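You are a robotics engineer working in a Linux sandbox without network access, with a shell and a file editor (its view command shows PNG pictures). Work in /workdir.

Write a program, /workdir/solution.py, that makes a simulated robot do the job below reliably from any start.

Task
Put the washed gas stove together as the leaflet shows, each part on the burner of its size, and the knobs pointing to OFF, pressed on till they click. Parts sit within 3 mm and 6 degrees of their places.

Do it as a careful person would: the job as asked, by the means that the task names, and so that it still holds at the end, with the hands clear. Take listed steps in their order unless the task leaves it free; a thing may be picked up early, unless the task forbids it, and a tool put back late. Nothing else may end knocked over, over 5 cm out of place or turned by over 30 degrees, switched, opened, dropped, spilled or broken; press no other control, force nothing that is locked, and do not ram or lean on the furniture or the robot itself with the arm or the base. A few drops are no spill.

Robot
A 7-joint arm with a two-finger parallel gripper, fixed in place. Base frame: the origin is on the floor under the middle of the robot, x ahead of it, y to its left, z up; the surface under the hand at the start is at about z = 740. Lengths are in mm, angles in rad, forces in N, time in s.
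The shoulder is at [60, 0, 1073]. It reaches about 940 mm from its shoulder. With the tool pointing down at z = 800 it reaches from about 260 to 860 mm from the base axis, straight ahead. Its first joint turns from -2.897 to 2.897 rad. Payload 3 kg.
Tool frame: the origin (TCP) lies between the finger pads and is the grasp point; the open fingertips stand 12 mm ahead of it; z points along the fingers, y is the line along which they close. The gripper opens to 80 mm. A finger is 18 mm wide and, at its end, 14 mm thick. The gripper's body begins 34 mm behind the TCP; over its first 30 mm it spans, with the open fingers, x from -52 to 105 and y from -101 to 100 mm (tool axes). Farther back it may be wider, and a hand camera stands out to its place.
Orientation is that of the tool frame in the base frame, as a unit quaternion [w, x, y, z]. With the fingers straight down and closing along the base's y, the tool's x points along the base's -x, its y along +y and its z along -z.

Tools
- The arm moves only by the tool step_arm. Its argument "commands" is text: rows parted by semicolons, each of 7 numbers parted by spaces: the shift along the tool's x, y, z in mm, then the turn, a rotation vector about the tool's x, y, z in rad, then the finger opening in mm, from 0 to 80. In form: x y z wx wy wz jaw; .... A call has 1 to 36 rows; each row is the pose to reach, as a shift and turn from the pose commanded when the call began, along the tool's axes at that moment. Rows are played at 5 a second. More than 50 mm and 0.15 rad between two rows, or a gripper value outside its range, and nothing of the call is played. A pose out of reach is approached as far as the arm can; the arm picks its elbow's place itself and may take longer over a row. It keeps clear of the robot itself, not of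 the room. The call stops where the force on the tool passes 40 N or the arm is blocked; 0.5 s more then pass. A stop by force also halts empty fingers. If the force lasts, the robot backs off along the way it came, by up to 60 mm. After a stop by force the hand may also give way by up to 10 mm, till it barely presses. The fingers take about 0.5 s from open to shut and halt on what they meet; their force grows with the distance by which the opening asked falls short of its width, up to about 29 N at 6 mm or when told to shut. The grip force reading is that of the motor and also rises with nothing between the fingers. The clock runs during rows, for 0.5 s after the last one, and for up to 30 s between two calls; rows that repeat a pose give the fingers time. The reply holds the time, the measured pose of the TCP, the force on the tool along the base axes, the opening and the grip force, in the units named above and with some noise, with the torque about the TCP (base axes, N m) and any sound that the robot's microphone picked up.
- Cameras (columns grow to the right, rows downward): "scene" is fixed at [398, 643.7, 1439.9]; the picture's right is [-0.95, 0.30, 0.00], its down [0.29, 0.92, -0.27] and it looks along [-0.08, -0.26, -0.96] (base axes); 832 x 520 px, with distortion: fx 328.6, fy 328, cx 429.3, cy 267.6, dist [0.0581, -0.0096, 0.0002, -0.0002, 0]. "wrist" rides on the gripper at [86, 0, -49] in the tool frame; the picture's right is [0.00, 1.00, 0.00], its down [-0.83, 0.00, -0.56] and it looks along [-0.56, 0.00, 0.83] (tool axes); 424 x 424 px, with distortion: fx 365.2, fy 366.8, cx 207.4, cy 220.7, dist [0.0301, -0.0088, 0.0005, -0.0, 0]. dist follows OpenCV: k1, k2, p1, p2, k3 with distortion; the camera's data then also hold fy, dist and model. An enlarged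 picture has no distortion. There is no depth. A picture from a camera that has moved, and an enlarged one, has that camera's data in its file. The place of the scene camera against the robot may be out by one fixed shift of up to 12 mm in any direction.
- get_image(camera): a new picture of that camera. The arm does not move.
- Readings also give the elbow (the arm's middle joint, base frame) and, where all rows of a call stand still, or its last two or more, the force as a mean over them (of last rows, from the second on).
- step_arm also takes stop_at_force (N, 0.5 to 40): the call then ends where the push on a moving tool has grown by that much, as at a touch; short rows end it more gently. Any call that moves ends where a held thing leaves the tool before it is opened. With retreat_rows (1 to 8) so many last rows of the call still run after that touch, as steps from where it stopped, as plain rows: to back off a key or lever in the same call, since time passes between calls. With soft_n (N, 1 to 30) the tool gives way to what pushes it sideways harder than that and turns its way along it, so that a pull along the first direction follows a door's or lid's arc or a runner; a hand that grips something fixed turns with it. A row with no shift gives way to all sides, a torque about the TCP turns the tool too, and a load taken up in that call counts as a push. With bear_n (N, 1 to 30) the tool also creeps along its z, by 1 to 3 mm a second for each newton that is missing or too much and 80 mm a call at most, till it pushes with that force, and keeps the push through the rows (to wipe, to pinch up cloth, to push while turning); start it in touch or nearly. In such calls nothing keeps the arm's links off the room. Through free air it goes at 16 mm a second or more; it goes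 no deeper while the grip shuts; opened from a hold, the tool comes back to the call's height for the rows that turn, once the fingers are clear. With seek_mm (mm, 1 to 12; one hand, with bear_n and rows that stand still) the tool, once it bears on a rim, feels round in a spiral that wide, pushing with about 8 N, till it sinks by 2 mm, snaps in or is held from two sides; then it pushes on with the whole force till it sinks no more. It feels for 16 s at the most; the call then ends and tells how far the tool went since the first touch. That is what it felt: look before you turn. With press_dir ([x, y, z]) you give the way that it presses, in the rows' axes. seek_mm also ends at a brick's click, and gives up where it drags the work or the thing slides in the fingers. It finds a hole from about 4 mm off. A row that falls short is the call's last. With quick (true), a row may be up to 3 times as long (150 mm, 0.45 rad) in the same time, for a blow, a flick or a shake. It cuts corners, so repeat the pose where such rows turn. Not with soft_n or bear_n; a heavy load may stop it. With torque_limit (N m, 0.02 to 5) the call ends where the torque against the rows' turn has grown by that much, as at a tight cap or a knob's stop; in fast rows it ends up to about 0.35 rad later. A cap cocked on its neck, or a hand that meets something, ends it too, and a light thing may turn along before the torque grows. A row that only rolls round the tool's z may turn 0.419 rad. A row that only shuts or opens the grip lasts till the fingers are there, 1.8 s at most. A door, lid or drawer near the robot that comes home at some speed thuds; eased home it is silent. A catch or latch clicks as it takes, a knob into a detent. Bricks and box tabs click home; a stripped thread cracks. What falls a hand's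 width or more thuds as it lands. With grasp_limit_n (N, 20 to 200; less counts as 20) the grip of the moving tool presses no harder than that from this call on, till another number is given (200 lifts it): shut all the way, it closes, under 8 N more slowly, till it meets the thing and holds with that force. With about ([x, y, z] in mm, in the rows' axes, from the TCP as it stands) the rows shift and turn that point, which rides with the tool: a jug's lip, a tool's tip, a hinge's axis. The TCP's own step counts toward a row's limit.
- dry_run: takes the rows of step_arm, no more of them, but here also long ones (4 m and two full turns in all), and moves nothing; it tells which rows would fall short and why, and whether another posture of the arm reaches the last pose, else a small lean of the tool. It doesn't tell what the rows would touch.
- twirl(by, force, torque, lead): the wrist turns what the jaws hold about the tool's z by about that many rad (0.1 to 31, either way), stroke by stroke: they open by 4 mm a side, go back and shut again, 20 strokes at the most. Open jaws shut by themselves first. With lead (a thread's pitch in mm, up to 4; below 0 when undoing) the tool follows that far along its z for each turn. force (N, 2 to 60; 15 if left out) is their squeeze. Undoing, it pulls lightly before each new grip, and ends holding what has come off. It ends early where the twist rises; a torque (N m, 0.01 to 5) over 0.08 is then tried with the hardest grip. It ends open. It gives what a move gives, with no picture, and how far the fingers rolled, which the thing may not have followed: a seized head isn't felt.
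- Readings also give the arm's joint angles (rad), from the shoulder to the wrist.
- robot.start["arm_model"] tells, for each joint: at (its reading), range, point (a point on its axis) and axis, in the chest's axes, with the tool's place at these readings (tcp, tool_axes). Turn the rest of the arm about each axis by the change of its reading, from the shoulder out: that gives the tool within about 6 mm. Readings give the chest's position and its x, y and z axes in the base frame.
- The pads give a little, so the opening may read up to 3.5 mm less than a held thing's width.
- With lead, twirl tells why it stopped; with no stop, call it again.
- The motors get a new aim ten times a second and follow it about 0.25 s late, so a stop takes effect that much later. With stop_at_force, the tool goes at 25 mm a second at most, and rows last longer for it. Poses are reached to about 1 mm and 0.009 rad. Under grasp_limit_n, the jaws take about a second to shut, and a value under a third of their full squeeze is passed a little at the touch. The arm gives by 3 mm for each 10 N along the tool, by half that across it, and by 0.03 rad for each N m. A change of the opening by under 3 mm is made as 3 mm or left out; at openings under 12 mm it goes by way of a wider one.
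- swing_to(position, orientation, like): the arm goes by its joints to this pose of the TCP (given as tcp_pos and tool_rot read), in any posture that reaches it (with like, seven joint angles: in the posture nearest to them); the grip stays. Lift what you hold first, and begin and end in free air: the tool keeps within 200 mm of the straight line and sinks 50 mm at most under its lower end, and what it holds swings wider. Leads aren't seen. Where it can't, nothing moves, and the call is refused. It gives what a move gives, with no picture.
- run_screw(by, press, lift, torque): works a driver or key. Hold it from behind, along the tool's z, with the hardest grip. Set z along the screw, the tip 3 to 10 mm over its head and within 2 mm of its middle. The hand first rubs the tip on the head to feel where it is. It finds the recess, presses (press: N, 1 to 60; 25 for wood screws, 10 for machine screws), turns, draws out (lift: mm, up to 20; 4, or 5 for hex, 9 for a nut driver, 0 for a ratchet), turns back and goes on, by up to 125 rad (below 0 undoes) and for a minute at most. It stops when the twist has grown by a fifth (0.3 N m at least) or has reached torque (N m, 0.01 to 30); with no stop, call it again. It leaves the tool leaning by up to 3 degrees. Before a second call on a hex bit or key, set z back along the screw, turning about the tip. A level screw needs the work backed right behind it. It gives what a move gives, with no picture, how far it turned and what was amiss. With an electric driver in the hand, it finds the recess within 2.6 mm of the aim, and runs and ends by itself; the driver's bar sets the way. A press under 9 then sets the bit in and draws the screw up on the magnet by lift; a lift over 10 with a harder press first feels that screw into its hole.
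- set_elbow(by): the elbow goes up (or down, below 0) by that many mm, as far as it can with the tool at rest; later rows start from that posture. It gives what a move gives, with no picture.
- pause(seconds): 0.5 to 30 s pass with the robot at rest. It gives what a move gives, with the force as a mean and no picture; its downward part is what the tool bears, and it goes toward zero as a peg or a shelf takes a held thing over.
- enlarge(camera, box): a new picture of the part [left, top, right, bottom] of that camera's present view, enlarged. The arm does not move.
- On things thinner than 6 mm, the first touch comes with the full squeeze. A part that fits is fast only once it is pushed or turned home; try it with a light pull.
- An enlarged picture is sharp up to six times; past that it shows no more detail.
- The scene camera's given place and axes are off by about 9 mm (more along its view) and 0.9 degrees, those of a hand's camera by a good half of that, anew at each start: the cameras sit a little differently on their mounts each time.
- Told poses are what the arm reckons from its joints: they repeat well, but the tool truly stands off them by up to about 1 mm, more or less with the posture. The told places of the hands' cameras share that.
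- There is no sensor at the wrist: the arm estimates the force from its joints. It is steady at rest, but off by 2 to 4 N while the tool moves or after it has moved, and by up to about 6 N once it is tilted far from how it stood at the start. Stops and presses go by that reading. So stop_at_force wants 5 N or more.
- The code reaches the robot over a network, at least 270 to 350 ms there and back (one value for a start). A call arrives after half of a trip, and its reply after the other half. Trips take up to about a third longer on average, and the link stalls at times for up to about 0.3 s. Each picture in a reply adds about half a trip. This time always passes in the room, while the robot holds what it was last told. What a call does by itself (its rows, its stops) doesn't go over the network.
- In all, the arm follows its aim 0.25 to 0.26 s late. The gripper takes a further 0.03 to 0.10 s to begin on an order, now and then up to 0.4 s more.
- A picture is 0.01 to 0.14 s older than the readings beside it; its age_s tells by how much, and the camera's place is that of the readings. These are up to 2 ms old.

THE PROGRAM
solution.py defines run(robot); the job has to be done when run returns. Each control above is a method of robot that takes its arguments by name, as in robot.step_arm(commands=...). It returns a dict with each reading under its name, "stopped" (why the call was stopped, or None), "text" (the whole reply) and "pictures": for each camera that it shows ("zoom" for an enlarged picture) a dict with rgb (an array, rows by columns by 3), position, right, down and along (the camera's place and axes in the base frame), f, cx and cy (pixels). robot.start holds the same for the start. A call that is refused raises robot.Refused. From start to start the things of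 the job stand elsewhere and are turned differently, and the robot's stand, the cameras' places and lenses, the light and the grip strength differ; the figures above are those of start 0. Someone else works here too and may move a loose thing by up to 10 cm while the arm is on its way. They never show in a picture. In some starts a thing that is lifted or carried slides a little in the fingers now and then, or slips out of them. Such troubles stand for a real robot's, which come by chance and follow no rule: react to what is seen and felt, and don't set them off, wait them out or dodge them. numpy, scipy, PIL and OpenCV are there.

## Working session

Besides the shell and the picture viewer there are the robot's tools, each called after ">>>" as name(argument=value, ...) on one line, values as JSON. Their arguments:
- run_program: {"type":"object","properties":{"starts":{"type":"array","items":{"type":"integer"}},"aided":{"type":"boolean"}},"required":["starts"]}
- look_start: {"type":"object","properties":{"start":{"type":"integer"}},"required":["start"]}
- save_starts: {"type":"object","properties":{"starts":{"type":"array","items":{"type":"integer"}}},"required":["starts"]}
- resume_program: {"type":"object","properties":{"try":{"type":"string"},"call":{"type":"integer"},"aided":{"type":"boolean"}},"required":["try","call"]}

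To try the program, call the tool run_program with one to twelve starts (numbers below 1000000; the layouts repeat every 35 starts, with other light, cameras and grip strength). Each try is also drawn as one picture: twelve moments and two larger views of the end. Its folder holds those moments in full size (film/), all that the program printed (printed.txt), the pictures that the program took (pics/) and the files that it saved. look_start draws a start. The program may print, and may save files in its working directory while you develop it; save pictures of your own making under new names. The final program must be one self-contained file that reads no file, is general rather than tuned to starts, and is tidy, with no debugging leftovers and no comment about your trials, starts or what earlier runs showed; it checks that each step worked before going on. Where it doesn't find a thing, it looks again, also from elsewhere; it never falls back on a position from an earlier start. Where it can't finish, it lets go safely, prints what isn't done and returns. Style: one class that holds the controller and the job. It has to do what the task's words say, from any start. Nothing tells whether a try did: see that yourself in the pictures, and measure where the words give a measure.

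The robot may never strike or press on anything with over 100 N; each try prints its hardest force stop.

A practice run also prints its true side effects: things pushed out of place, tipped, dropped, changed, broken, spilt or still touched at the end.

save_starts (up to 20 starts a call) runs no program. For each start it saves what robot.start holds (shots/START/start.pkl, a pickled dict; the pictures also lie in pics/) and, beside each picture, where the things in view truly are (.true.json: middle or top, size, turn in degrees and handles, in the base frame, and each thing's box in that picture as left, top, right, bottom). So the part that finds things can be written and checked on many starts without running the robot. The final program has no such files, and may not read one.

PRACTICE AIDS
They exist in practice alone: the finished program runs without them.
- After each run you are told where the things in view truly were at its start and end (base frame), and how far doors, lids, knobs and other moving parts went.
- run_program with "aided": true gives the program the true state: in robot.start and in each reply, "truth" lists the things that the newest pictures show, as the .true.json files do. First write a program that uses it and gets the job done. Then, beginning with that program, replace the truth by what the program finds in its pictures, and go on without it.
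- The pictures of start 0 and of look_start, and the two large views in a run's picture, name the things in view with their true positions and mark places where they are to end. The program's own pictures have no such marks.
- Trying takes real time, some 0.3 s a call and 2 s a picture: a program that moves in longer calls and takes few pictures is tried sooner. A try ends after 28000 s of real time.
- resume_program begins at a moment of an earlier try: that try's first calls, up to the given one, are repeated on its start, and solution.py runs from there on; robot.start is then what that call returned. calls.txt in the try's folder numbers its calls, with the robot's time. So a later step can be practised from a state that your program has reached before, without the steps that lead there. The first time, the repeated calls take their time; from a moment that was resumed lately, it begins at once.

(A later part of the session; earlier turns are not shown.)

```bash
cd /workdir && cat src/head.py src/c_motion.py
```

```text
"""Puts the washed gas stove together: dishes, crowns, caps, pan supports, then the knobs.

Everything is found with the wrist camera, which is first calibrated on the red flame marks of
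the stove. Parts are located by fitting their shapes to the edges in the pictures: where they
lie, in the fingers, and once more on their seats. Grips and paths are checked against a height
map of the surroundings and against the reach of the arm.

Poses are 4 x 4 matrices in the base frame, lengths in mm. The stove's frame has its origin on
the top plate under the middle burner, x to the right and y to the back. A part's frame has its
origin under the middle of the part and z up; a knob points along its y.
"""
from contextlib import suppress
from itertools import cycle, product
from types import SimpleNamespace

import cv2
import numpy as np
from scipy.ndimage import maximum_filter
from scipy.optimize import least_squares
from scipy.spatial.transform import Rotation

COUNTER_Z = 740.0
STOVE_HEIGHT = 66.0
BOARD_HEIGHT = 8.0
BURNERS = {"large": -170.0, "small": 0.0, "medium": 170.0}
SOCKET_RADIUS = {"large": 28.0, "small": 18.0, "medium": 23.0}
STEM_Y = -130.0
FLAME_MARKS = np.array([[x + dx, y, 0.5] for x in BURNERS.values()
                        for dx, y in ((-29.5, -131.0), (-21.0, -155.8))])
SHOULDER = np.array([60.0, 0.0, 1073.0])
DOWN = np.diag([-1.0, 1.0, -1.0, 1.0])
MAP_CORNER, MAP_CELL, MAP_SIZE = np.array([-500.0, -1100.0]), 2.0, (1150, 900)
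# Room kept round things, how far under the top of the boards the fingertips may go, and the cost of it.
MARGINS = ((15, 0, 0.0), (10, 0, 0.6), (6, 0, 2.0), (4, 2, 5.0), (2, BOARD_HEIGHT, 12.0))
OUTLINE, CREASE, GROOVE, PAINT = 1, 2, 3, 4
KINDS = ("drip dish", "burner crown", "burner cap", "pan support", "knob")
SIZED = KINDS[:3]
MIDDLE = dict(zip(KINDS, (6.0, 13.0, 9.0, 10.0, 13.0)))
SEAT_LEVEL = dict(zip(KINDS, (0.0, 10.0, 24.0, 0.0, 3.0)))
ENGAGEMENT = dict(zip(KINDS, (18.0, 8.0, 6.0, 12.0, 12.0)))
WAIST = {"burner crown": 14.0, "burner cap": 8.75, "knob": 7.5}
# How a knob can lie other than upright: its tilt, the direction of that, and its turn about its own axis.
KNOB_RESTS = [*product([180], range(0, 180, 45), [0]), *product([136], range(0, 360, 30), [0]),
              *product([90], range(0, 360, 30), range(0, 360, 45))]
GOOD_FIT = 0.6
STAND_OFF = 70.0
MOST_TWIST = 0.6
DEG = np.pi / 180


def shift(x=0.0, y=0.0, z=0.0):
    pose = np.eye(4)
    pose[:3, 3] = x, y, z
    return pose


def turn(x=0.0, y=0.0, z=0.0):
    pose = np.eye(4)
    pose[:3, :3] = cv2.Rodrigues(np.array([x, y, z], float))[0]
    return pose


def nudge(change):
    return shift(*change[:3]) @ turn(*change[3:6])


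def difference(start, end):
    """The shift and rotation vector that lead from one pose to the other, in the first's axes."""
    step = np.linalg.inv(start) @ end
    return np.r_[step[:3, 3], Rotation.from_matrix(step[:3, :3]).as_rotvec()]


def apply(pose, points):
    return np.asarray(points, float) @ pose[:3, :3].T + pose[:3, 3]


def unit(vectors):
    return vectors / (np.linalg.norm(vectors, axis=-1, keepdims=True) + 1e-12)


def wrap(angle):
    return (angle + np.pi) % (2 * np.pi) - np.pi


def block(xs, ys, zs):
    return np.array(list(product(xs, ys, zs)), float)


def circle(radius, z, angles):
    return np.c_[radius * np.cos(angles), radius * np.sin(angles), np.full(len(angles), z)]


class StoveAssembler:
    """Holds the controller and the job."""

    def __init__(self, robot):
        self.robot = robot
        self.note(robot.start)
        self.aim = self.tool.copy()
        self.jaw = float(np.clip(self.width, 0, 80))
        self.mount = np.linalg.inv(self.tool) @ self.told_camera(robot.start["pictures"]["wrist"])
        self.camera_error = np.zeros(6)
        self.last_view = None
        self.stove = None
        self.leaflet = None
        self.leaflet_half_width = 270
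        self.parts = [SimpleNamespace(kind=kind, size=size if kind in SIZED else None, pose=None, burner=None,
                                      in_hand=None, failures=0, tried=[]) for kind in KINDS for size in BURNERS]
        self.held = None
        self.hold = None
        self.vacated = []
        self.strayed = set()
        self.shapes = {}
        self.hand_clouds = {}

    # ------------------------------------------------------------------ moving

    def note(self, reply):
        w, x, y, z = reply["tool_rot"]
        self.tool = shift(*reply["tcp_pos"])
        self.tool[:3, :3] = Rotation.from_quat([x, y, z, w]).as_matrix()
        self.width = reply["width"]
        self.reply = reply

    def play(self, poses, pressing=False, **options):
        """Moves through the poses, one to a row; tells whether the last one was reached."""
        for first in range(0, len(poses), 36):
            rows = poses[first:first + 36]
            commands = "; ".join(" ".join(f"{v:.4f}" for v in (*difference(self.aim, pose), self.jaw))
                                 for pose in rows)
            self.note(self.robot.step_arm(commands=commands, **options))
            if self.reply["stopped"] or "out of reach" in self.reply["text"]:
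                self.aim = self.tool.copy()
                return False
            # The robot keeps its own commanded pose; this copy is drawn gently to the readings.
            far = np.linalg.norm(rows[-1][:3, 3] - self.aim[:3, 3]) > 100
            gain = 0.0 if pressing else 0.6 if far else 0.2
            self.aim = rows[-1] @ nudge(gain * difference(rows[-1], self.tool))
        return True

    @staticmethod
    def heading(pose):
        """Splits a tool pose into the yaw that the last joint can take and the remaining lean."""
        azimuth = np.arctan2(pose[1, 3], pose[0, 3] - SHOULDER[0])
        yaw = np.arctan2(-pose[1, 0] - pose[0, 1], pose[1, 1] - pose[0, 0])
        yaw = azimuth + 0.78 + wrap(yaw - azimuth - 0.78)
        return yaw, difference(turn(z=yaw) @ DOWN, pose)[3:]

    def line(self, start, end, step=30.0, eased=True, swing=0.11):
        """Poses along a straight line, at most a step apart, that keeps away from the shoulder."""
        (yaw0, lean0), (yaw1, lean1) = self.heading(start), self.heading(end)
        track = np.linspace(start[:3, 3], end[:3, 3], 41)
        away = track[:, :2] - SHOULDER[:2]
        radii = np.linalg.norm(away, axis=1, keepdims=True)
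        track[:, :2] += unit(away) * np.maximum(0.0, min(380.0, *radii[[0, -1], 0]) - radii)
        lengths = np.r_[0, np.cumsum(np.linalg.norm(np.diff(track, axis=0), axis=1) + 1e-9)]
        span = max(lengths[-1] / step, (abs(yaw1 - yaw0) + np.linalg.norm(lean1 - lean0)) / swing)
        speeds = np.ones(int(span) + (3 if eased else 1))
        if eased:
            speeds[[0, 1, -2, -1]] = 0.3, 0.7, 0.7, 0.3
        return [shift(*(np.interp(s * lengths[-1], lengths, axis) for axis in track.T))
                @ turn(z=(1 - s) * yaw0 + s * yaw1) @ DOWN @ turn(*((1 - s) * lean0 + s * lean1))
                for s in np.cumsum(speeds) / speeds.sum()]

    def glide(self, goal, step=30.0, **options):
        return self.play(self.line(self.aim, goal, step, step > 5) + [goal], **options)

    def route(self, start, goal, cloud, ground):
        """Up, across and down, no higher than the hand and its load need to clear everything.
        Where the direct way strains the arm, the hand stands upright on the way."""
        middle = self.line(start, goal, np.inf, swing=np.inf)[1]
        upright = shift(*middle[:3, 3]) @ turn(z=self.heading(middle)[0]) @ DOWN
        routes = []
        for stops in ([start, goal], [start, upright, goal]):
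            level = -np.inf
            for pose in [start] + [p for a, b in zip(stops, stops[1:]) for p in self.line(a, b, 15.0)]:
                points = apply(pose, cloud)
                level = max(level, pose[2, 3] + np.max(self.height_at(ground, points) - points[:, 2]) + 14)
            corners = [start, *(shift(z=max(0.0, level - pose[2, 3])) @ pose for pose in stops), goal]
            poses = [pose for a, b in zip(corners, corners[1:]) if np.abs(a - b).max() > 1e-3
                     for pose in self.line(a, b, 28.0 if self.held else 42.0)] + [goal]
            routes.append((np.isinf(self.strain(np.array(poses))).sum(), poses))
            if not routes[-1][0]:
                break
        return min(routes, key=lambda route: route[0])[1]

    def untwist(self, cloud, ground):
        """Takes out the twist that the upper arm gathers on long ways, before that runs the first
        joint to its end."""
        if abs(self.reply["joint angles"][2]) > MOST_TWIST:
            self.note(self.robot.set_elbow(by=150))
        if abs(self.reply["joint angles"][2]) > MOST_TWIST:
            points = apply(self.aim, cloud) + circle(25, 0, np.arange(6) * np.pi / 3)[:, None]
            rise = max(0.0, np.max(self.height_at(ground, points) - points[..., 2]) + 60)
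            if rise == 0 or self.glide(shift(z=rise) @ self.aim):
                _, lift, twist, elbow, _, bend, roll = self.reply["joint angles"]
                x, y, _ = self.tool[:3, 3] - 207 * self.tool[:3, 2] - SHOULDER
                posture = [float(np.arctan2(y, x)), float(lift * np.cos(twist)), 0.0, elbow, 0.0, bend, roll]
                with suppress(self.robot.Refused):
                    self.note(self.robot.swing_to(position=self.reply["tcp_pos"], orientation=self.reply["tool_rot"],
                                                  like=posture))
                    self.aim = self.tool.copy()

    def travel(self, goal):
        """Goes to a pose over everything in the way; tells whether it got there with its load."""
        cloud = np.vstack(self.hand_cloud(max(self.width, self.jaw)))
        if self.held:
            cloud = np.vstack([cloud, apply(self.held.in_hand, self.shape(self.held).corners)])
        ground = self.height_maps(self.held)[0]
        for _ in range(3):
            self.untwist(cloud, ground)
            self.play(self.route(self.aim, goal, cloud, ground))
            if self.reply["stopped"]:
                return False
            if self.reply["elbow"][2] < SHOULDER[2] + 20:
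                self.note(self.robot.set_elbow(by=150))
            if np.all(np.abs(difference(self.tool, goal)) < np.repeat([3, 0.04], 3)):
                return True
        return False

    def grip(self, opening, rows):
        self.jaw = float(opening)
        self.play([self.aim] * rows, pressing=True)

    # ------------------------------------------------------------------ reach and clearance

    @staticmethod
    def strain(poses):
        """How near each tool pose takes the arm to its limits; infinite beyond them."""
        along, facing = poses[:, :3, 2], -poses[:, :3, 0]
        flange = poses[:, :3, 3] - 207 * along - SHOULDER
        forearm = unit(flange * [1, 1, 0]) - [0, 0, 0.5]
        for _ in range(4):
            offset = unit(forearm - along * np.sum(forearm * along, 1, keepdims=True))
            wrist = flange - 88 * offset
            span = np.linalg.norm(wrist, axis=1)
            slope = (np.arcsin(wrist[:, 2] / span) - 0.2116
                     - np.arccos(np.clip((span ** 2 + 47624) / (785.6 * span), -1, 1)))[:, None]
            outward = unit(wrist * [1, 1, 0])
            forearm = outward * np.cos(slope) + [0, 0, 1] * np.sin(slope)
        under = outward * np.sin(slope) - [0, 0, 1] * np.cos(slope)
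        twist = np.arctan2(np.abs(np.sum(np.cross(forearm, under) * along, 1)), np.sum(under * along, 1))
        bend = np.arccos(np.clip(np.sum(forearm * along, 1), -1, 1))
        roll = np.arctan2(np.sum(np.cross(offset, facing) * along, 1), np.sum(offset * facing, 1))
        slack = np.array([(709 - span) / 25, (span - 213) / 30, (bend - 0.22) / 0.3, (2.7 - bend) / 0.4,
                          (1.3 - twist) / 0.6, (2.72 - np.abs(wrap(roll + 0.785))) / 0.4,
                          (1085 - poses[:, 2, 3]) / 5])
        return np.where(slack.min(0) < 0, np.inf, 3 * np.sum(np.clip(1 - slack, 0, 1) ** 2, 0))

    @staticmethod
    def finger_blocks(opening):
        half = opening / 2
        return [np.vstack([block((-10, 10), (side * half, side * (half + thick)), [z])
                           for z, thick in ((12, 14), (-34, 26))]) for side in (-1, 1)]

    def hand_cloud(self, opening):
        """Points on the fingers, and on the rest of the hand, in the tool's frame."""
        def skin(corners, spacing):
            edges = corners[[1, 2, 4]] - corners[0]
            counts = np.ceil(np.linalg.norm(edges, axis=1) / spacing).astype(int) + 1
            grid = block(*(np.linspace(0, 1, n) for n in counts[::-1]))
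            grid = grid[((grid == 0) | (grid == 1)).any(1)]
            weights = np.prod(np.where(block(*[(0, 1)] * 3)[None], grid[:, None], 1 - grid[:, None]), 2)
            return weights @ corners

        opening = round(opening)
        if opening not in self.hand_clouds:
            body = [skin(block(*box), spacing) for *box, spacing in (
                ((-20, 20), (-102, 102), (-34, -55), 7), ((-28, 28), (-102, 102), (-55, -105), 12),
                ((-53, -20), (-18, 18), (-48, -88), 8), ((74, 106), (-18, 18), (-43, -85), 8),
                ((20, 76), (-16, 16), (-62, -100), 10))]
            body += [circle(radius, z, np.arange(0, 360, 15) * DEG)
                     for radius, z in ((50, -110), (60, -140), (65, -180), (80, -220), (90, -270))]
            self.hand_clouds[opening] = (np.vstack([skin(c, 5) for c in self.finger_blocks(opening)]),
                                         np.vstack(body))
        return self.hand_clouds[opening]

    def fixtures(self):
        """Convex blocks for the stove, the leaflet and the fitted back of the counter."""
        if self.stove is None:
            return [block((-500, 1300), (-1100, 1200), [COUNTER_Z + 160])]
        blocks = [block((-262, 262), (-172, 102), [0]), block((195, 215), (100, 122), [-25]),
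                  block((-900, 900), (480, 900), [500]), block((470, 900), (275, 480), [220])]
        for size, x in BURNERS.items():
            blocks += [circle(radius, z, np.arange(0, 360, 20) * DEG) + [x, y, 0]
                       for radius, y, z in ((SOCKET_RADIUS[size], 0, 18), (3, STEM_Y, 15))]
        sides = -self.leaflet_half_width, self.leaflet_half_width
        return ([apply(self.stove, corners) for corners in blocks]
                + [apply(self.leaflet, block(sides, (y, 240), [min(2.1 * (y + 6), 280)])) for y in range(0, 138, 6)])

    def height_maps(self, without=None):
        """The top of everything but one part, widened by each of the margins."""
        blocks = self.fixtures() + [apply(part.pose, piece) for part in self.parts
                                    if part is not without and part.pose is not None
                                    for piece in self.shape(part).pieces]
        heights = np.zeros(MAP_SIZE, np.float32)
        for corners in sorted(blocks, key=lambda corners: corners[:, 2].max()):
            self.fill(heights, (corners[:, :2] - MAP_CORNER) / MAP_CELL, corners[:, 2].max())
        discs = (cv2.getStructuringElement(cv2.MORPH_ELLIPSE, (2 * int(margin / MAP_CELL) + 1,) * 2)
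                 for margin, _, _ in MARGINS)
        return [cv2.max(cv2.dilate(heights, disc), float(self.board_level() - depth))
                for disc, (_, depth, _) in zip(discs, MARGINS)]

    def board_level(self):
        return BOARD_HEIGHT + (COUNTER_Z if self.stove is None else self.stove[2, 3] - STOVE_HEIGHT)

    @staticmethod
    def fill(canvas, corners, value):
        hull = cv2.convexHull(np.rint(np.clip(corners, -4000, 4000) * 16).astype(np.int32))
        cv2.fillConvexPoly(canvas, hull, float(value), shift=4)

    @staticmethod
    def height_at(heights, points):
        cell = np.rint((points[..., :2] - MAP_CORNER) / MAP_CELL).astype(int)
        return heights[cell[..., 1].clip(0, MAP_SIZE[0] - 1), cell[..., 0].clip(0, MAP_SIZE[1] - 1)]

    def crowding(self, pose, opening, maps):
        """How near the hand comes to other things on its way down to a pose."""
        fingers, body = (apply(pose, points) for points in self.hand_cloud(opening))
        for heights, (margin, _, cost) in zip(maps, MARGINS):
            under_body = np.maximum(self.height_at(heights, body), self.board_level())
            if (np.all(fingers[:, 2] > self.height_at(heights, fingers) - 0.3)
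                    and np.all(body[:, 2] > under_body + 1.5 + 0.6 * margin)):
                return cost
        return np.inf

    def cheapest(self, poses, costs, opening, maps):
        """Of tool poses with their own costs, the best one that is in reach and clear of things."""
        costs = np.asarray(costs) + self.strain(np.array(poses))
        best, lowest = None, np.inf
        for i in np.argsort(costs):
            if costs[i] >= lowest:
                break
            cost = costs[i] + self.crowding(poses[i], opening, maps)
            if cost < lowest:
                best, lowest = i, cost
        return best, lowest
```

```bash
cd /workdir && cat src/c_shapes.py src/c_find.py
```

```text
    # ------------------------------------------------------------------ shapes of the parts

    def shape(self, part):
        """A part as convex pieces, and as points on its edges. Each point comes with the edge's
        direction, the normals of its two faces, the way out and how the edge shows."""
        if (part.kind, part.size) in self.shapes:
            return self.shapes[part.kind, part.size]
        pieces, edges = [], []
        up = np.array([0.0, 0.0, 1.0])

        def edge(points, direction, face1, face2, out, style):
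            edges.append([np.broadcast_to(a, points.shape) for a in (points, direction, face1, face2, out, style)])

        def rim(radius, z, side, lid, style=OUTLINE, flare=0.0):
            angles = np.linspace(0, 2 * np.pi, int(40 + radius), endpoint=False)
            wall = side * (circle(1, 0, angles) - flare * up)
            edge(circle(radius, z, angles), circle(1, 0, angles + np.pi / 2), wall, lid * up, wall + lid * up, style)

        def ring(inner, outer, low, high, styles=(OUTLINE,) * 4):
            for angles in np.arange(0, 360, 20)[:, None] + [0, 10, 20] if inner else [np.arange(0, 360, 10)]:
                pieces.append(np.vstack([circle(r, z, angles * DEG) for r in (inner, outer) for z in (low, high)]))
            for style, (radius, side), (z, lid) in zip(styles, [(outer, 1)] * 2 + [(inner, -1)] * 2,
                                                       [(high, 1), (low, -1)] * 2):
                if radius and style:
                    rim(radius, z, side, lid, style)

        def bar(*spans, yaw=0.0, style=OUTLINE):
            pose, spans = turn(z=yaw), np.array(spans, float)
            pieces.append(apply(pose, block(*spans)))
            for (i, j, k), a, b in product(((0, 1, 2), (1, 2, 0), (2, 0, 1)), (0, 1), (0, 1)):
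                count = int((spans[i, 1] - spans[i, 0]) / (1 if style == PAINT else 3.5))
                if count < 2:
                    continue
                points = np.zeros((count, 3))
                points[:, i] = np.linspace(*spans[i], count + 2)[1:-1]
                points[:, j], points[:, k] = spans[j, a], spans[k, b]
                faces = pose[:3, j] * (2 * a - 1), pose[:3, k] * (2 * b - 1)
                if style != PAINT:
                    edge(apply(pose, points), pose[:3, i], *faces, sum(faces), style)
                elif sum(faces)[2] > 0:
                    edge(apply(pose, points), pose[:3, i], up, up, sum(faces) - up, style)

        radius = self.radius(part)
        if part.kind == "drip dish":
            ring(SOCKET_RADIUS[part.size] + 1, 60, 0, 2.5, (None, None, CREASE, None))
            ring(59, radius, 2.5, 12, (CREASE, None, None, None))
            rim(60, 12, -1, 1, CREASE, 0.16)
            rim(58.5, 2.5, -1, 1, GROOVE, 0.16)
            rim(61.5, 0, 1, -1, CREASE, 0.16)
        elif part.kind == "burner crown":
            ring(radius - 13, radius, 8, 20, (OUTLINE, OUTLINE, CREASE, None))
            ring(radius - 13, radius - 10, 0, 8, (None, OUTLINE, None, OUTLINE))
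        elif part.kind == "burner cap":
            ring(0, radius, 6, 11.5)
            ring(0, radius - 15, 0, 6, (None, OUTLINE))
            ring(0, radius / 2, 11.5, 14.5, ())
        elif part.kind == "pan support":
            ring(65, radius, 0, 8)
            for yaw in np.arange(45, 360, 90) * DEG:
                bar((65, radius), (-3, 3), (8, 44), yaw=yaw)
                bar((30, radius), (-3, 3), (44, 54), yaw=yaw)
        else:
            ring(0, radius, 0, 15)
            bar((-5.5, 5.5), (-17, 17), (15, 27))
            bar((-1.3, 1.3), (3, 16.6), (27, 27), style=PAINT)
        points, directions, faces1, faces2, outs, styles = (np.vstack(column) for column in zip(*edges))
        self.shapes[part.kind, part.size] = SimpleNamespace(
            pieces=pieces, corners=np.vstack(pieces), cuts=np.cumsum([len(piece) for piece in pieces])[:-1],
            points=points, directions=directions, faces=(faces1, faces2), outs=outs, styles=styles[:, 0])
        return self.shapes[part.kind, part.size]

    @staticmethod
    def radius(part):
        if part.kind in ("burner crown", "burner cap"):
            return SOCKET_RADIUS[part.size] + (4 if part.kind == "burner crown" else 5)
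        return {"drip dish": 63.5, "pan support": 73.0, "knob": 18.0}[part.kind]

    def lowest(self, part, pose):
        return apply(pose, self.shape(part).corners)[:, 2].min()

    @staticmethod
    def overturned(part, pose):
        return part.kind in WAIST and pose[2, 2] < 0.5

    # ------------------------------------------------------------------ fitting shapes to pictures

    def mask(self, view, part, pose, above=-np.inf):
        """The pixels that a part covers with those of its pieces that reach above a level."""
        shape, covered = self.shape(part), np.zeros(view.free.shape, np.uint8)
        corners = apply(pose, shape.corners)
        pixels = self.project(view, self.camera(view), corners)
        for piece, heights in zip(np.split(pixels, shape.cuts), np.split(corners[:, 2], shape.cuts)):
            if heights.max() > above:
                self.fill(covered, piece, 1)
        return covered > 0

    def clear_of_others(self, view, part, pose):
        """The pixels in which neither the fingers nor a higher part stand before this one."""
        covered = np.zeros(view.free.shape, bool)
        top = apply(pose, self.shape(part).corners)[:, 2].max()
        for other in self.parts:
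            if other is not part and other.pose is not None and np.linalg.norm((other.pose - pose)[:3, 3]) < 200:
                covered |= self.mask(view, other, other.pose, top + 4)
        return view.free & (cv2.dilate(covered.astype(np.uint8), np.ones((5, 5), np.uint8)) == 0)

    def edge_profiles(self, view, free, part, pose, reach):
        """For each edge point in sight, the edges found across it within the reach (mm)."""
        shape, camera = self.shape(part), np.linalg.inv(pose) @ self.camera(view)
        sight = camera[:3, 3] - shape.points
        shown = sum(np.sum(face * sight, 1) > 0 for face in shape.faces)
        pixels, ahead, out = (self.project(view, camera, shape.points + 0.2 * step)
                              for step in (0, shape.directions, shape.outs))
        normals = unit(ahead - pixels) @ [[0, 1], [-1, 0]]
        normals *= np.sign(np.sum(normals * (out - pixels), 1, keepdims=True))

        def test(flags, offset):
            column, row = np.rint(pixels + offset * normals).astype(int).clip(0, len(flags) - 1).T
            return flags[row, column]

        outline = (shown == 1) & ~test(self.mask(view, part, pose), 2.5) & (shape.styles <= CREASE)
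        paint = (shape.styles == PAINT) & (shown == 2)
        crease = ((shape.styles == CREASE) & (shown > 0)) | ((shape.styles == GROOVE) & (shown == 2))
        use = (outline | paint | crease) & test(free, 2) & test(free, -2)
        if use.sum() < 12:
            return None
        points, pixels, normals = shape.points[use], pixels[use], normals[use]
        scale = view.focal[0] / np.linalg.norm(camera[:3, 3])
        half = int(2 * (reach * scale + 2.5))
        offsets = np.arange(-half - 2, half + 3) / 2
        where = (pixels[:, None] + offsets[:, None] * normals[:, None]).astype(np.float32)
        colours = cv2.remap(view.smooth, where, None, cv2.INTER_LINEAR, borderMode=cv2.BORDER_REPLICATE)
        steepness = np.linalg.norm(colours[:, 4:] - colours[:, :-4], axis=2)
        change = np.log(colours[:, 5:-1] / colours[:, 1:-5])
        light, warmth = change.mean(2), change[..., 0] - change[..., 2]
        contrast = (np.abs(light) + np.abs(warmth)) / 0.04
        if part.kind != "drip dish":
            # The ground round brass is mostly colder, that round a black part mostly lighter.
            usual = -warmth / 0.07 if part.kind == "burner crown" else light / 0.13
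            contrast[outline[use]] = np.maximum(usual, contrast / 5)[outline[use]]
            contrast[paint[use]] = -light[paint[use]] / 0.13
        before, middle, after = steepness[:, :-2], steepness[:, 1:-1], steepness[:, 2:]
        peaks = (middle > before) & (middle >= after) & (contrast > 0.4)
        offsets = offsets[3:-3] + peaks * 0.25 * (after - before) / np.maximum(2 * middle - before - after, 1e-6)
        contrast = contrast * peaks
        strength = contrast ** 2 / (1 + contrast ** 2) * np.sqrt(contrast / contrast.max(1, initial=1)[:, None])
        local = (points - camera[:3, 3]) @ camera[:3, :3]
        pull = normals * view.focal / local[:, 2:]
        pull = np.c_[pull, -np.sum(pull * local[:, :2], 1) / local[:, 2]] @ camera[:3, :3].T
        telling = np.hypot(*points[:, :2].T) < 40 if part.kind == "drip dish" else paint[use]
        return SimpleNamespace(offsets=offsets, strength=strength, scale=scale, telling=telling,
                               found=np.minimum(contrast, 1), slopes=np.c_[pull, np.cross(points, pull)],
                               share=use.sum() / np.sum(outline | paint | crease))

    def fit(self, part, guess, views, frees, spread, close=False):
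        """Draws a guessed pose to the edges in the free pixels of the views. Returns the pose and
        the share of the part's visible edges that were found. The spread is how far it may be off
        along and about the base's axes. From close by, a small piece of the part will do."""
        reach, least_share = (3.5, 0.1) if close else (5.0, 0.25)
        slack = np.kron(np.eye(2), guess[:3, :3]) / np.array(spread)[:, None]
        pose, stiffness = guess, 25 * slack.T @ slack
        for widths in ((reach, 0.7 * reach, 0.5 * reach), (0.4 * reach, 0.3 * reach, 0.2 * reach), (0.6, 0.4, 0.3)):
            seen = [self.edge_profiles(view, free, part, pose, 1.5 * widths[0]) for view, free in zip(views, frees)]
            seen = [s for s in seen if s]
            if max((s.share for s in seen), default=0) < least_share:
                return guess, 0.0
            drift, change = difference(guess, pose), np.zeros(6)
            for width in widths:
                normal, right = stiffness, -stiffness @ drift
                for s in seen:
                    gaps = (s.offsets - (s.slopes @ change)[:, None]) / max(width * s.scale, 0.8)
                    merit = s.strength / (1 + gaps ** 2) ** 1.5
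                    chosen = np.arange(len(merit)), merit.argmax(1)
                    weighted = s.slopes.T * merit[chosen] / max(1.0, s.scale / 2) ** 2
                    normal, right = normal + weighted @ s.slopes, right + weighted @ s.offsets[chosen]
                change = np.linalg.solve(normal, right)
            pose = pose @ nudge(change)
        hits = [np.max(s.found * np.exp(-((s.offsets - (s.slopes @ change)[:, None]) / (1.2 + 0.4 * s.scale)) ** 2), 1)
                for s in seen]
        # The hole of a dish tells its size and the line on a knob its direction, so these count more.
        hits, telling = np.concatenate(hits), np.concatenate([s.telling for s in seen])
        found = hits.mean()
        if 5 < telling.sum() < len(telling):
            found = 0.65 * hits[~telling].mean() + 0.35 * hits[telling].mean()
        return pose, found - 0.01 * np.sum((slack @ difference(guess, pose)) ** 2)

    # ------------------------------------------------------------------ finding the parts

    def plan_view(self, view, z, cell):
        """A picture redrawn from above for things at the level z: the points, the logarithms of
        their colours, and which of them are in sight."""
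        middle = self.cast(view, [view.centre], z)[0]
        reach = min(1.05 * np.linalg.norm(middle - self.camera(view)[:3, 3]), 400)
        steps = np.arange(-reach, reach, cell)
        points = middle + np.dstack([*np.meshgrid(steps, steps), np.zeros((len(steps),) * 2)])
        pixels = self.project(view, self.camera(view), points).astype(np.float32)
        colours = cv2.remap(view.smooth, pixels, None, cv2.INTER_LINEAR, borderMode=cv2.BORDER_REPLICATE)
        return points, np.log(colours), cv2.remap(view.free.astype(np.uint8), pixels, None, cv2.INTER_NEAREST) > 0

    def ground_level(self, point):
        """The level on which things lie at a point; None off the area of the work."""
        x, y, _ = apply(np.linalg.inv(self.stove), point)
        across, behind, _ = apply(np.linalg.inv(self.leaflet), point)
        if abs(x) > 720 or not -300 < y < 330 or (abs(across) < 220 and behind > 0):
            return None
        return self.stove[2, 3] if abs(x) < 260 and -170 < y < 100 else self.board_level()

    def find_leaflet(self, views):
        """Finds the foot of the leaflet, where the paper meets the warmer wood of the counter."""
        def step(feet, xs):
            points = np.array([[apply(foot, block(xs, [y], [0])) for y in (-4, 4)] for foot in feet])
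            steps = []
            for view in views:
                pixels = np.rint(self.project(view, self.camera(view), points)).astype(int)
                column, row = np.moveaxis(pixels.clip(0, len(view.free) - 1), -1, 0)
                warmth = np.log(view.smooth[..., 0] / view.smooth[..., 2])[row, column]
                steps.append(np.ma.array(warmth[:, 0] - warmth[:, 1], mask=~view.free[row, column].all(1)))
            return np.ma.array(steps).mean(0)

        feet = [self.stove @ shift(0, y, -STOVE_HEIGHT) @ turn(z=angle * DEG)
                for y in range(130, 330, 3) for angle in range(-24, 25)]
        contrasts = step(feet, np.arange(-140, 141, 10)).filled(0).mean(1)
        if contrasts.max() > 0.12:
            foot, xs = feet[contrasts.argmax()], np.arange(-400, 401, 4)
            paper = (step([foot], xs)[0] - contrasts.max() / 2).filled(0)
            self.leaflet = foot @ shift(x=xs[np.convolve(paper, np.ones(105), "same").argmax()])
            self.leaflet_half_width = 216

    def round_things(self, view, kind, ground):
        """Places on a level where a view shows the round outline of a kind of part."""
        cell = 1.5
        height = {"drip dish": 12, "pan support": 6, "knob": 10}.get(kind, MIDDLE[kind])
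        points, logs, seen = self.plan_view(view, ground + height, cell)
        image = logs[..., 2] - logs[..., 0] if kind == "burner crown" else logs.mean(2)
        dy, dx = np.gradient(cv2.GaussianBlur(image, (0, 0), 0.7))
        slope = seen * (dx + 1j * dy)
        slope = slope / (np.abs(slope) + {"drip dish": 0.015, "burner crown": 0.04}.get(kind, 0.08))
        order = 2 if kind == "drip dish" else 1
        slope = slope ** order
        places = []
        for size in BURNERS if kind in ("burner crown", "burner cap") else [None]:
            radius = self.radius(SimpleNamespace(kind=kind, size=size)) - 2.5 * (kind == "drip dish")
            steps = np.arange(-int(radius / cell) - 5, int(radius / cell) + 6) * cell
            spoke = steps + 1j * steps[:, None]
            kernel = np.exp(-((np.abs(spoke) - radius) / 2.8) ** 2)
            if kind == "pan support":
                kernel -= np.exp(-((np.abs(spoke) - 65) / 2.8) ** 2)
            kernel = kernel / np.abs(kernel).sum() * np.exp(1j * order * np.angle(spoke))
            score = sum(cv2.filter2D(take(slope).astype(np.float32), -1, take(kernel).astype(np.float32),
                                     borderType=cv2.BORDER_CONSTANT) for take in (np.real, np.imag))
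            peaks = (score == maximum_filter(score, 15)) & (score > (0.24 if kind == "drip dish" else 0.3)) & seen
            places += [SimpleNamespace(kind=kind, size=size, pose=shift(*point[:2], ground), score=value)
                       for value, point in zip(score[peaks], points[peaks]) if self.ground_level(point) == ground]
        return places

    def looks_right(self, part, pose, views):
        """Whether the colour inside the fitted outline is that of the part."""
        votes = []
        for view in views:
            inside = self.mask(view, part, pose).astype(np.uint8)
            around = (cv2.dilate(inside, np.ones((13, 13), np.uint8)) > inside) & view.free
            inside = (cv2.erode(inside, np.ones((3, 3), np.uint8)) > 0) & view.free
            if inside.sum() > 100 and around.any():
                change = np.log(np.median(view.smooth[inside], 0) / np.percentile(view.smooth[around], 75, axis=0))
                light, warmth = change.mean(), change[0] - change[2]
                votes.append({"drip dish": warmth < 0.2, "burner crown": warmth > 0.15}.get(
                    part.kind, light < -0.35 and warmth < 0.15))
        return bool(votes) and np.mean(votes) >= 0.5

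    def views_on(self, point, views):
        pixels = [self.project(view, self.camera(view), point) for view in views]
        return [view for view, pixel in zip(views, pixels) if np.abs(pixel - view.centre).max() < 230]

    def rests(self, part, upright):
        """The poses in which an overturned knob may lie at the place of an upright one."""
        leans = [turn(z=yaw * DEG) @ turn(y=tilt * DEG) @ turn(z=spin * DEG) @ shift(z=-MIDDLE[part.kind])
                 for tilt, yaw, spin in KNOB_RESTS]
        return [shift(*upright[:3, 3]) @ shift(z=-self.lowest(part, lean)) @ lean for lean in leans]

    def locate(self, part, guess, views, fresh=False):
        """The best fit near a guess. A part that does not fit well is also tried shifted, turned
        and tipped; for a fresh one, the guess gives no more than the place."""
        views = self.views_on(guess[:3, 3], views)
        if not views:
            return guess, 0.0
        frees = [self.clear_of_others(view, part, guess) for view in views]
        middle = shift(z=MIDDLE[part.kind])

        def best_of(starts, spread):
            return max((self.fit(part, start, views, frees, spread) for start in starts), key=lambda f: f[1])

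        def better(old, new, by=0.0):
            return new if new[1] > old[1] + by else old

        def level(pose):
            yaw = np.arctan2(pose[1, 0] - pose[0, 1], pose[0, 0] + pose[1, 1])
            return shift(*(pose @ middle)[:2, 3], guess[2, 3]) @ turn(z=yaw)

        steady, loose = (15, 15, 4, 0.04, 0.04, 0.3), (15, 15, 8, 0.4, 0.4, 0.4)
        tumbled = (15, 15, 4, 0.25, 0.25, 0.3)
        if self.overturned(part, guess):
            return best_of([guess], tumbled)
        yaws = {"knob": range(0, 360, 30), "pan support": range(0, 90, 10)}.get(part.kind, [0])
        best = (guess, 0.0) if fresh else best_of([guess], steady)
        if best[1] < 0.75:
            best = better(best, best_of([level(guess) @ turn(z=yaw * DEG) for yaw in yaws], steady))
        if 0.3 < best[1] < (0.8 if fresh else 0.92):
            steps = [(0, 0, -BOARD_HEIGHT), *(step for radius in ((3.5,) if fresh else (3.5, 7.0))
                                              for step in circle(radius, 0, np.arange(6) * np.pi / 3))]
            best = better(best, best_of([shift(*step) @ level(best[0]) for step in steps], steady))
        if 0.3 < best[1] < 0.78:
            tip = 0.15 if self.radius(part) > 50 else 0.45
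            tipped = best_of([best[0] @ middle @ turn(*axis) @ turn(z=yaw * DEG) @ np.linalg.inv(middle)
                              for axis in circle(tip, 0, np.arange(6) * np.pi / 3)
                              for yaw in (range(0, 360, 45) if part.kind == "knob" else [0])], loose)
            tipped = better(tipped, best_of([tipped[0]], loose))
            if tipped[0][2, 2] < np.cos(tip / 3):
                best = better(best, tipped, 0.06)
        if part.kind == "knob" and part.kind in self.strayed and best[1] < 0.8:
            best = better(best, best_of(self.rests(part, level(best[0])), tumbled), 0.08)
        return best

    def overlap(self, part, other):
        return np.linalg.norm((part.pose - other.pose)[:3, 3]) < 0.6 * (self.radius(part) + self.radius(other))

    def is_socket(self, probe):
        """The dark mouth of a bare burner may pass for a cap or a knob that stands in it."""
        x, y, z = apply(np.linalg.inv(self.stove), probe.pose[:3, 3])
        return (probe.kind in ("burner cap", "knob") and z < 18
                and min(np.hypot(x - middle, y) for middle in BURNERS.values()) < 22)

    def identify(self, views, kinds=KINDS):
        """Finds the loose parts of some kinds that the views show, and notes their poses."""
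        seated = [part for part in self.parts if part.burner]
        places = [place for kind, view, ground in product(kinds, views, (self.board_level(), self.stove[2, 3]))
                  for place in self.round_things(view, kind, ground)]
        places += [SimpleNamespace(kind=part.kind, size=part.size, pose=self.seat(part, part.size), score=1.0)
                   for below, part in zip(self.parts[:6], self.parts[3:9]) if below.burner and part.kind in kinds]
        found, tried = [], []
        for place in sorted(places, key=lambda place: (place.kind != "pan support", -place.score)):
            if (any(self.overlap(place, probe) for probe in found if probe.quality > 0.75)
                    or any(self.overlap(place, part) for part in seated if part.kind == place.kind)
                    or any((old.kind, old.size) == (place.kind, place.size)
                           and np.abs(old.pose - place.pose).max() < 8 for old in tried)):
                continue
            tried.append(place)
            for size in BURNERS if place.kind == "drip dish" else [place.size]:
                probe = SimpleNamespace(kind=place.kind, size=size)
                if self.looks_right(probe, place.pose, views):
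                    probe.pose, probe.quality = self.locate(probe, place.pose, views, fresh=True)
                    if (probe.quality > GOOD_FIT and self.looks_right(probe, probe.pose, views)
                            and not self.is_socket(probe)):
                        found.append(probe)
        taken = []
        for probe in sorted(found, key=lambda probe: -probe.quality):
            alike = [part for part in self.parts if (part.kind, part.size) == (probe.kind, probe.size)
                     and not any(part is other for other in (self.held, *seated, *taken))]
            if alike and not any(self.overlap(probe, part) for part in taken):
                part = min(alike, key=lambda part: 30 if part.pose is None else np.abs(part.pose - probe.pose).max())
                part.pose = probe.pose
                taken.append(part)

    def survey(self):
        """Looks over both boards and the counter behind the stove."""
        views = [self.look_at(apply(self.stove, [x, y, BOARD_HEIGHT - STOVE_HEIGHT]), 380, 20, yaw)
                 for x, y, yaw in ((400, -130, 30), (500, -40, 0), (470, 130, 20), (290, 130, -20), (0, 170, 0),
                                   (-300, 120, 20), (-470, 100, -20), (-480, -60, 0), (-370, -130, -30))]
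        self.find_leaflet(views[3:6])
        self.identify(views)

    def look_for(self, part, near):
        """Searches for a part, first round a point and then all over the work's area."""
        part.pose = None
        self.strayed.add(part.kind)
        local = apply(np.linalg.inv(self.stove), near)
        spots = sorted(product((-520, -350, -170, 0, 170, 350, 520), (-120, 110)),
                       key=lambda spot: np.linalg.norm(spot - local[:2]))
        stations = [(*local[:2], 330, 22, 0), (*local[:2], 300, 30, 80), (*local[:2], 230, 30, -50)]
        stations += [(*spot, distance, tilt, yaw) for distance, tilt, yaw in ((340, 20, 0), (280, 34, 70))
                     for spot in spots]
        for x, y, distance, tilt, yaw in stations:
            target = apply(self.stove, [x, y, 0])
            target[2] = self.ground_level(target) or self.board_level()
            self.identify([self.look_at(target, distance, tilt, yaw)], [part.kind])
            if part.pose is not None:
                return
        raise RuntimeError(f"the {self.name(part)} was not found")
```

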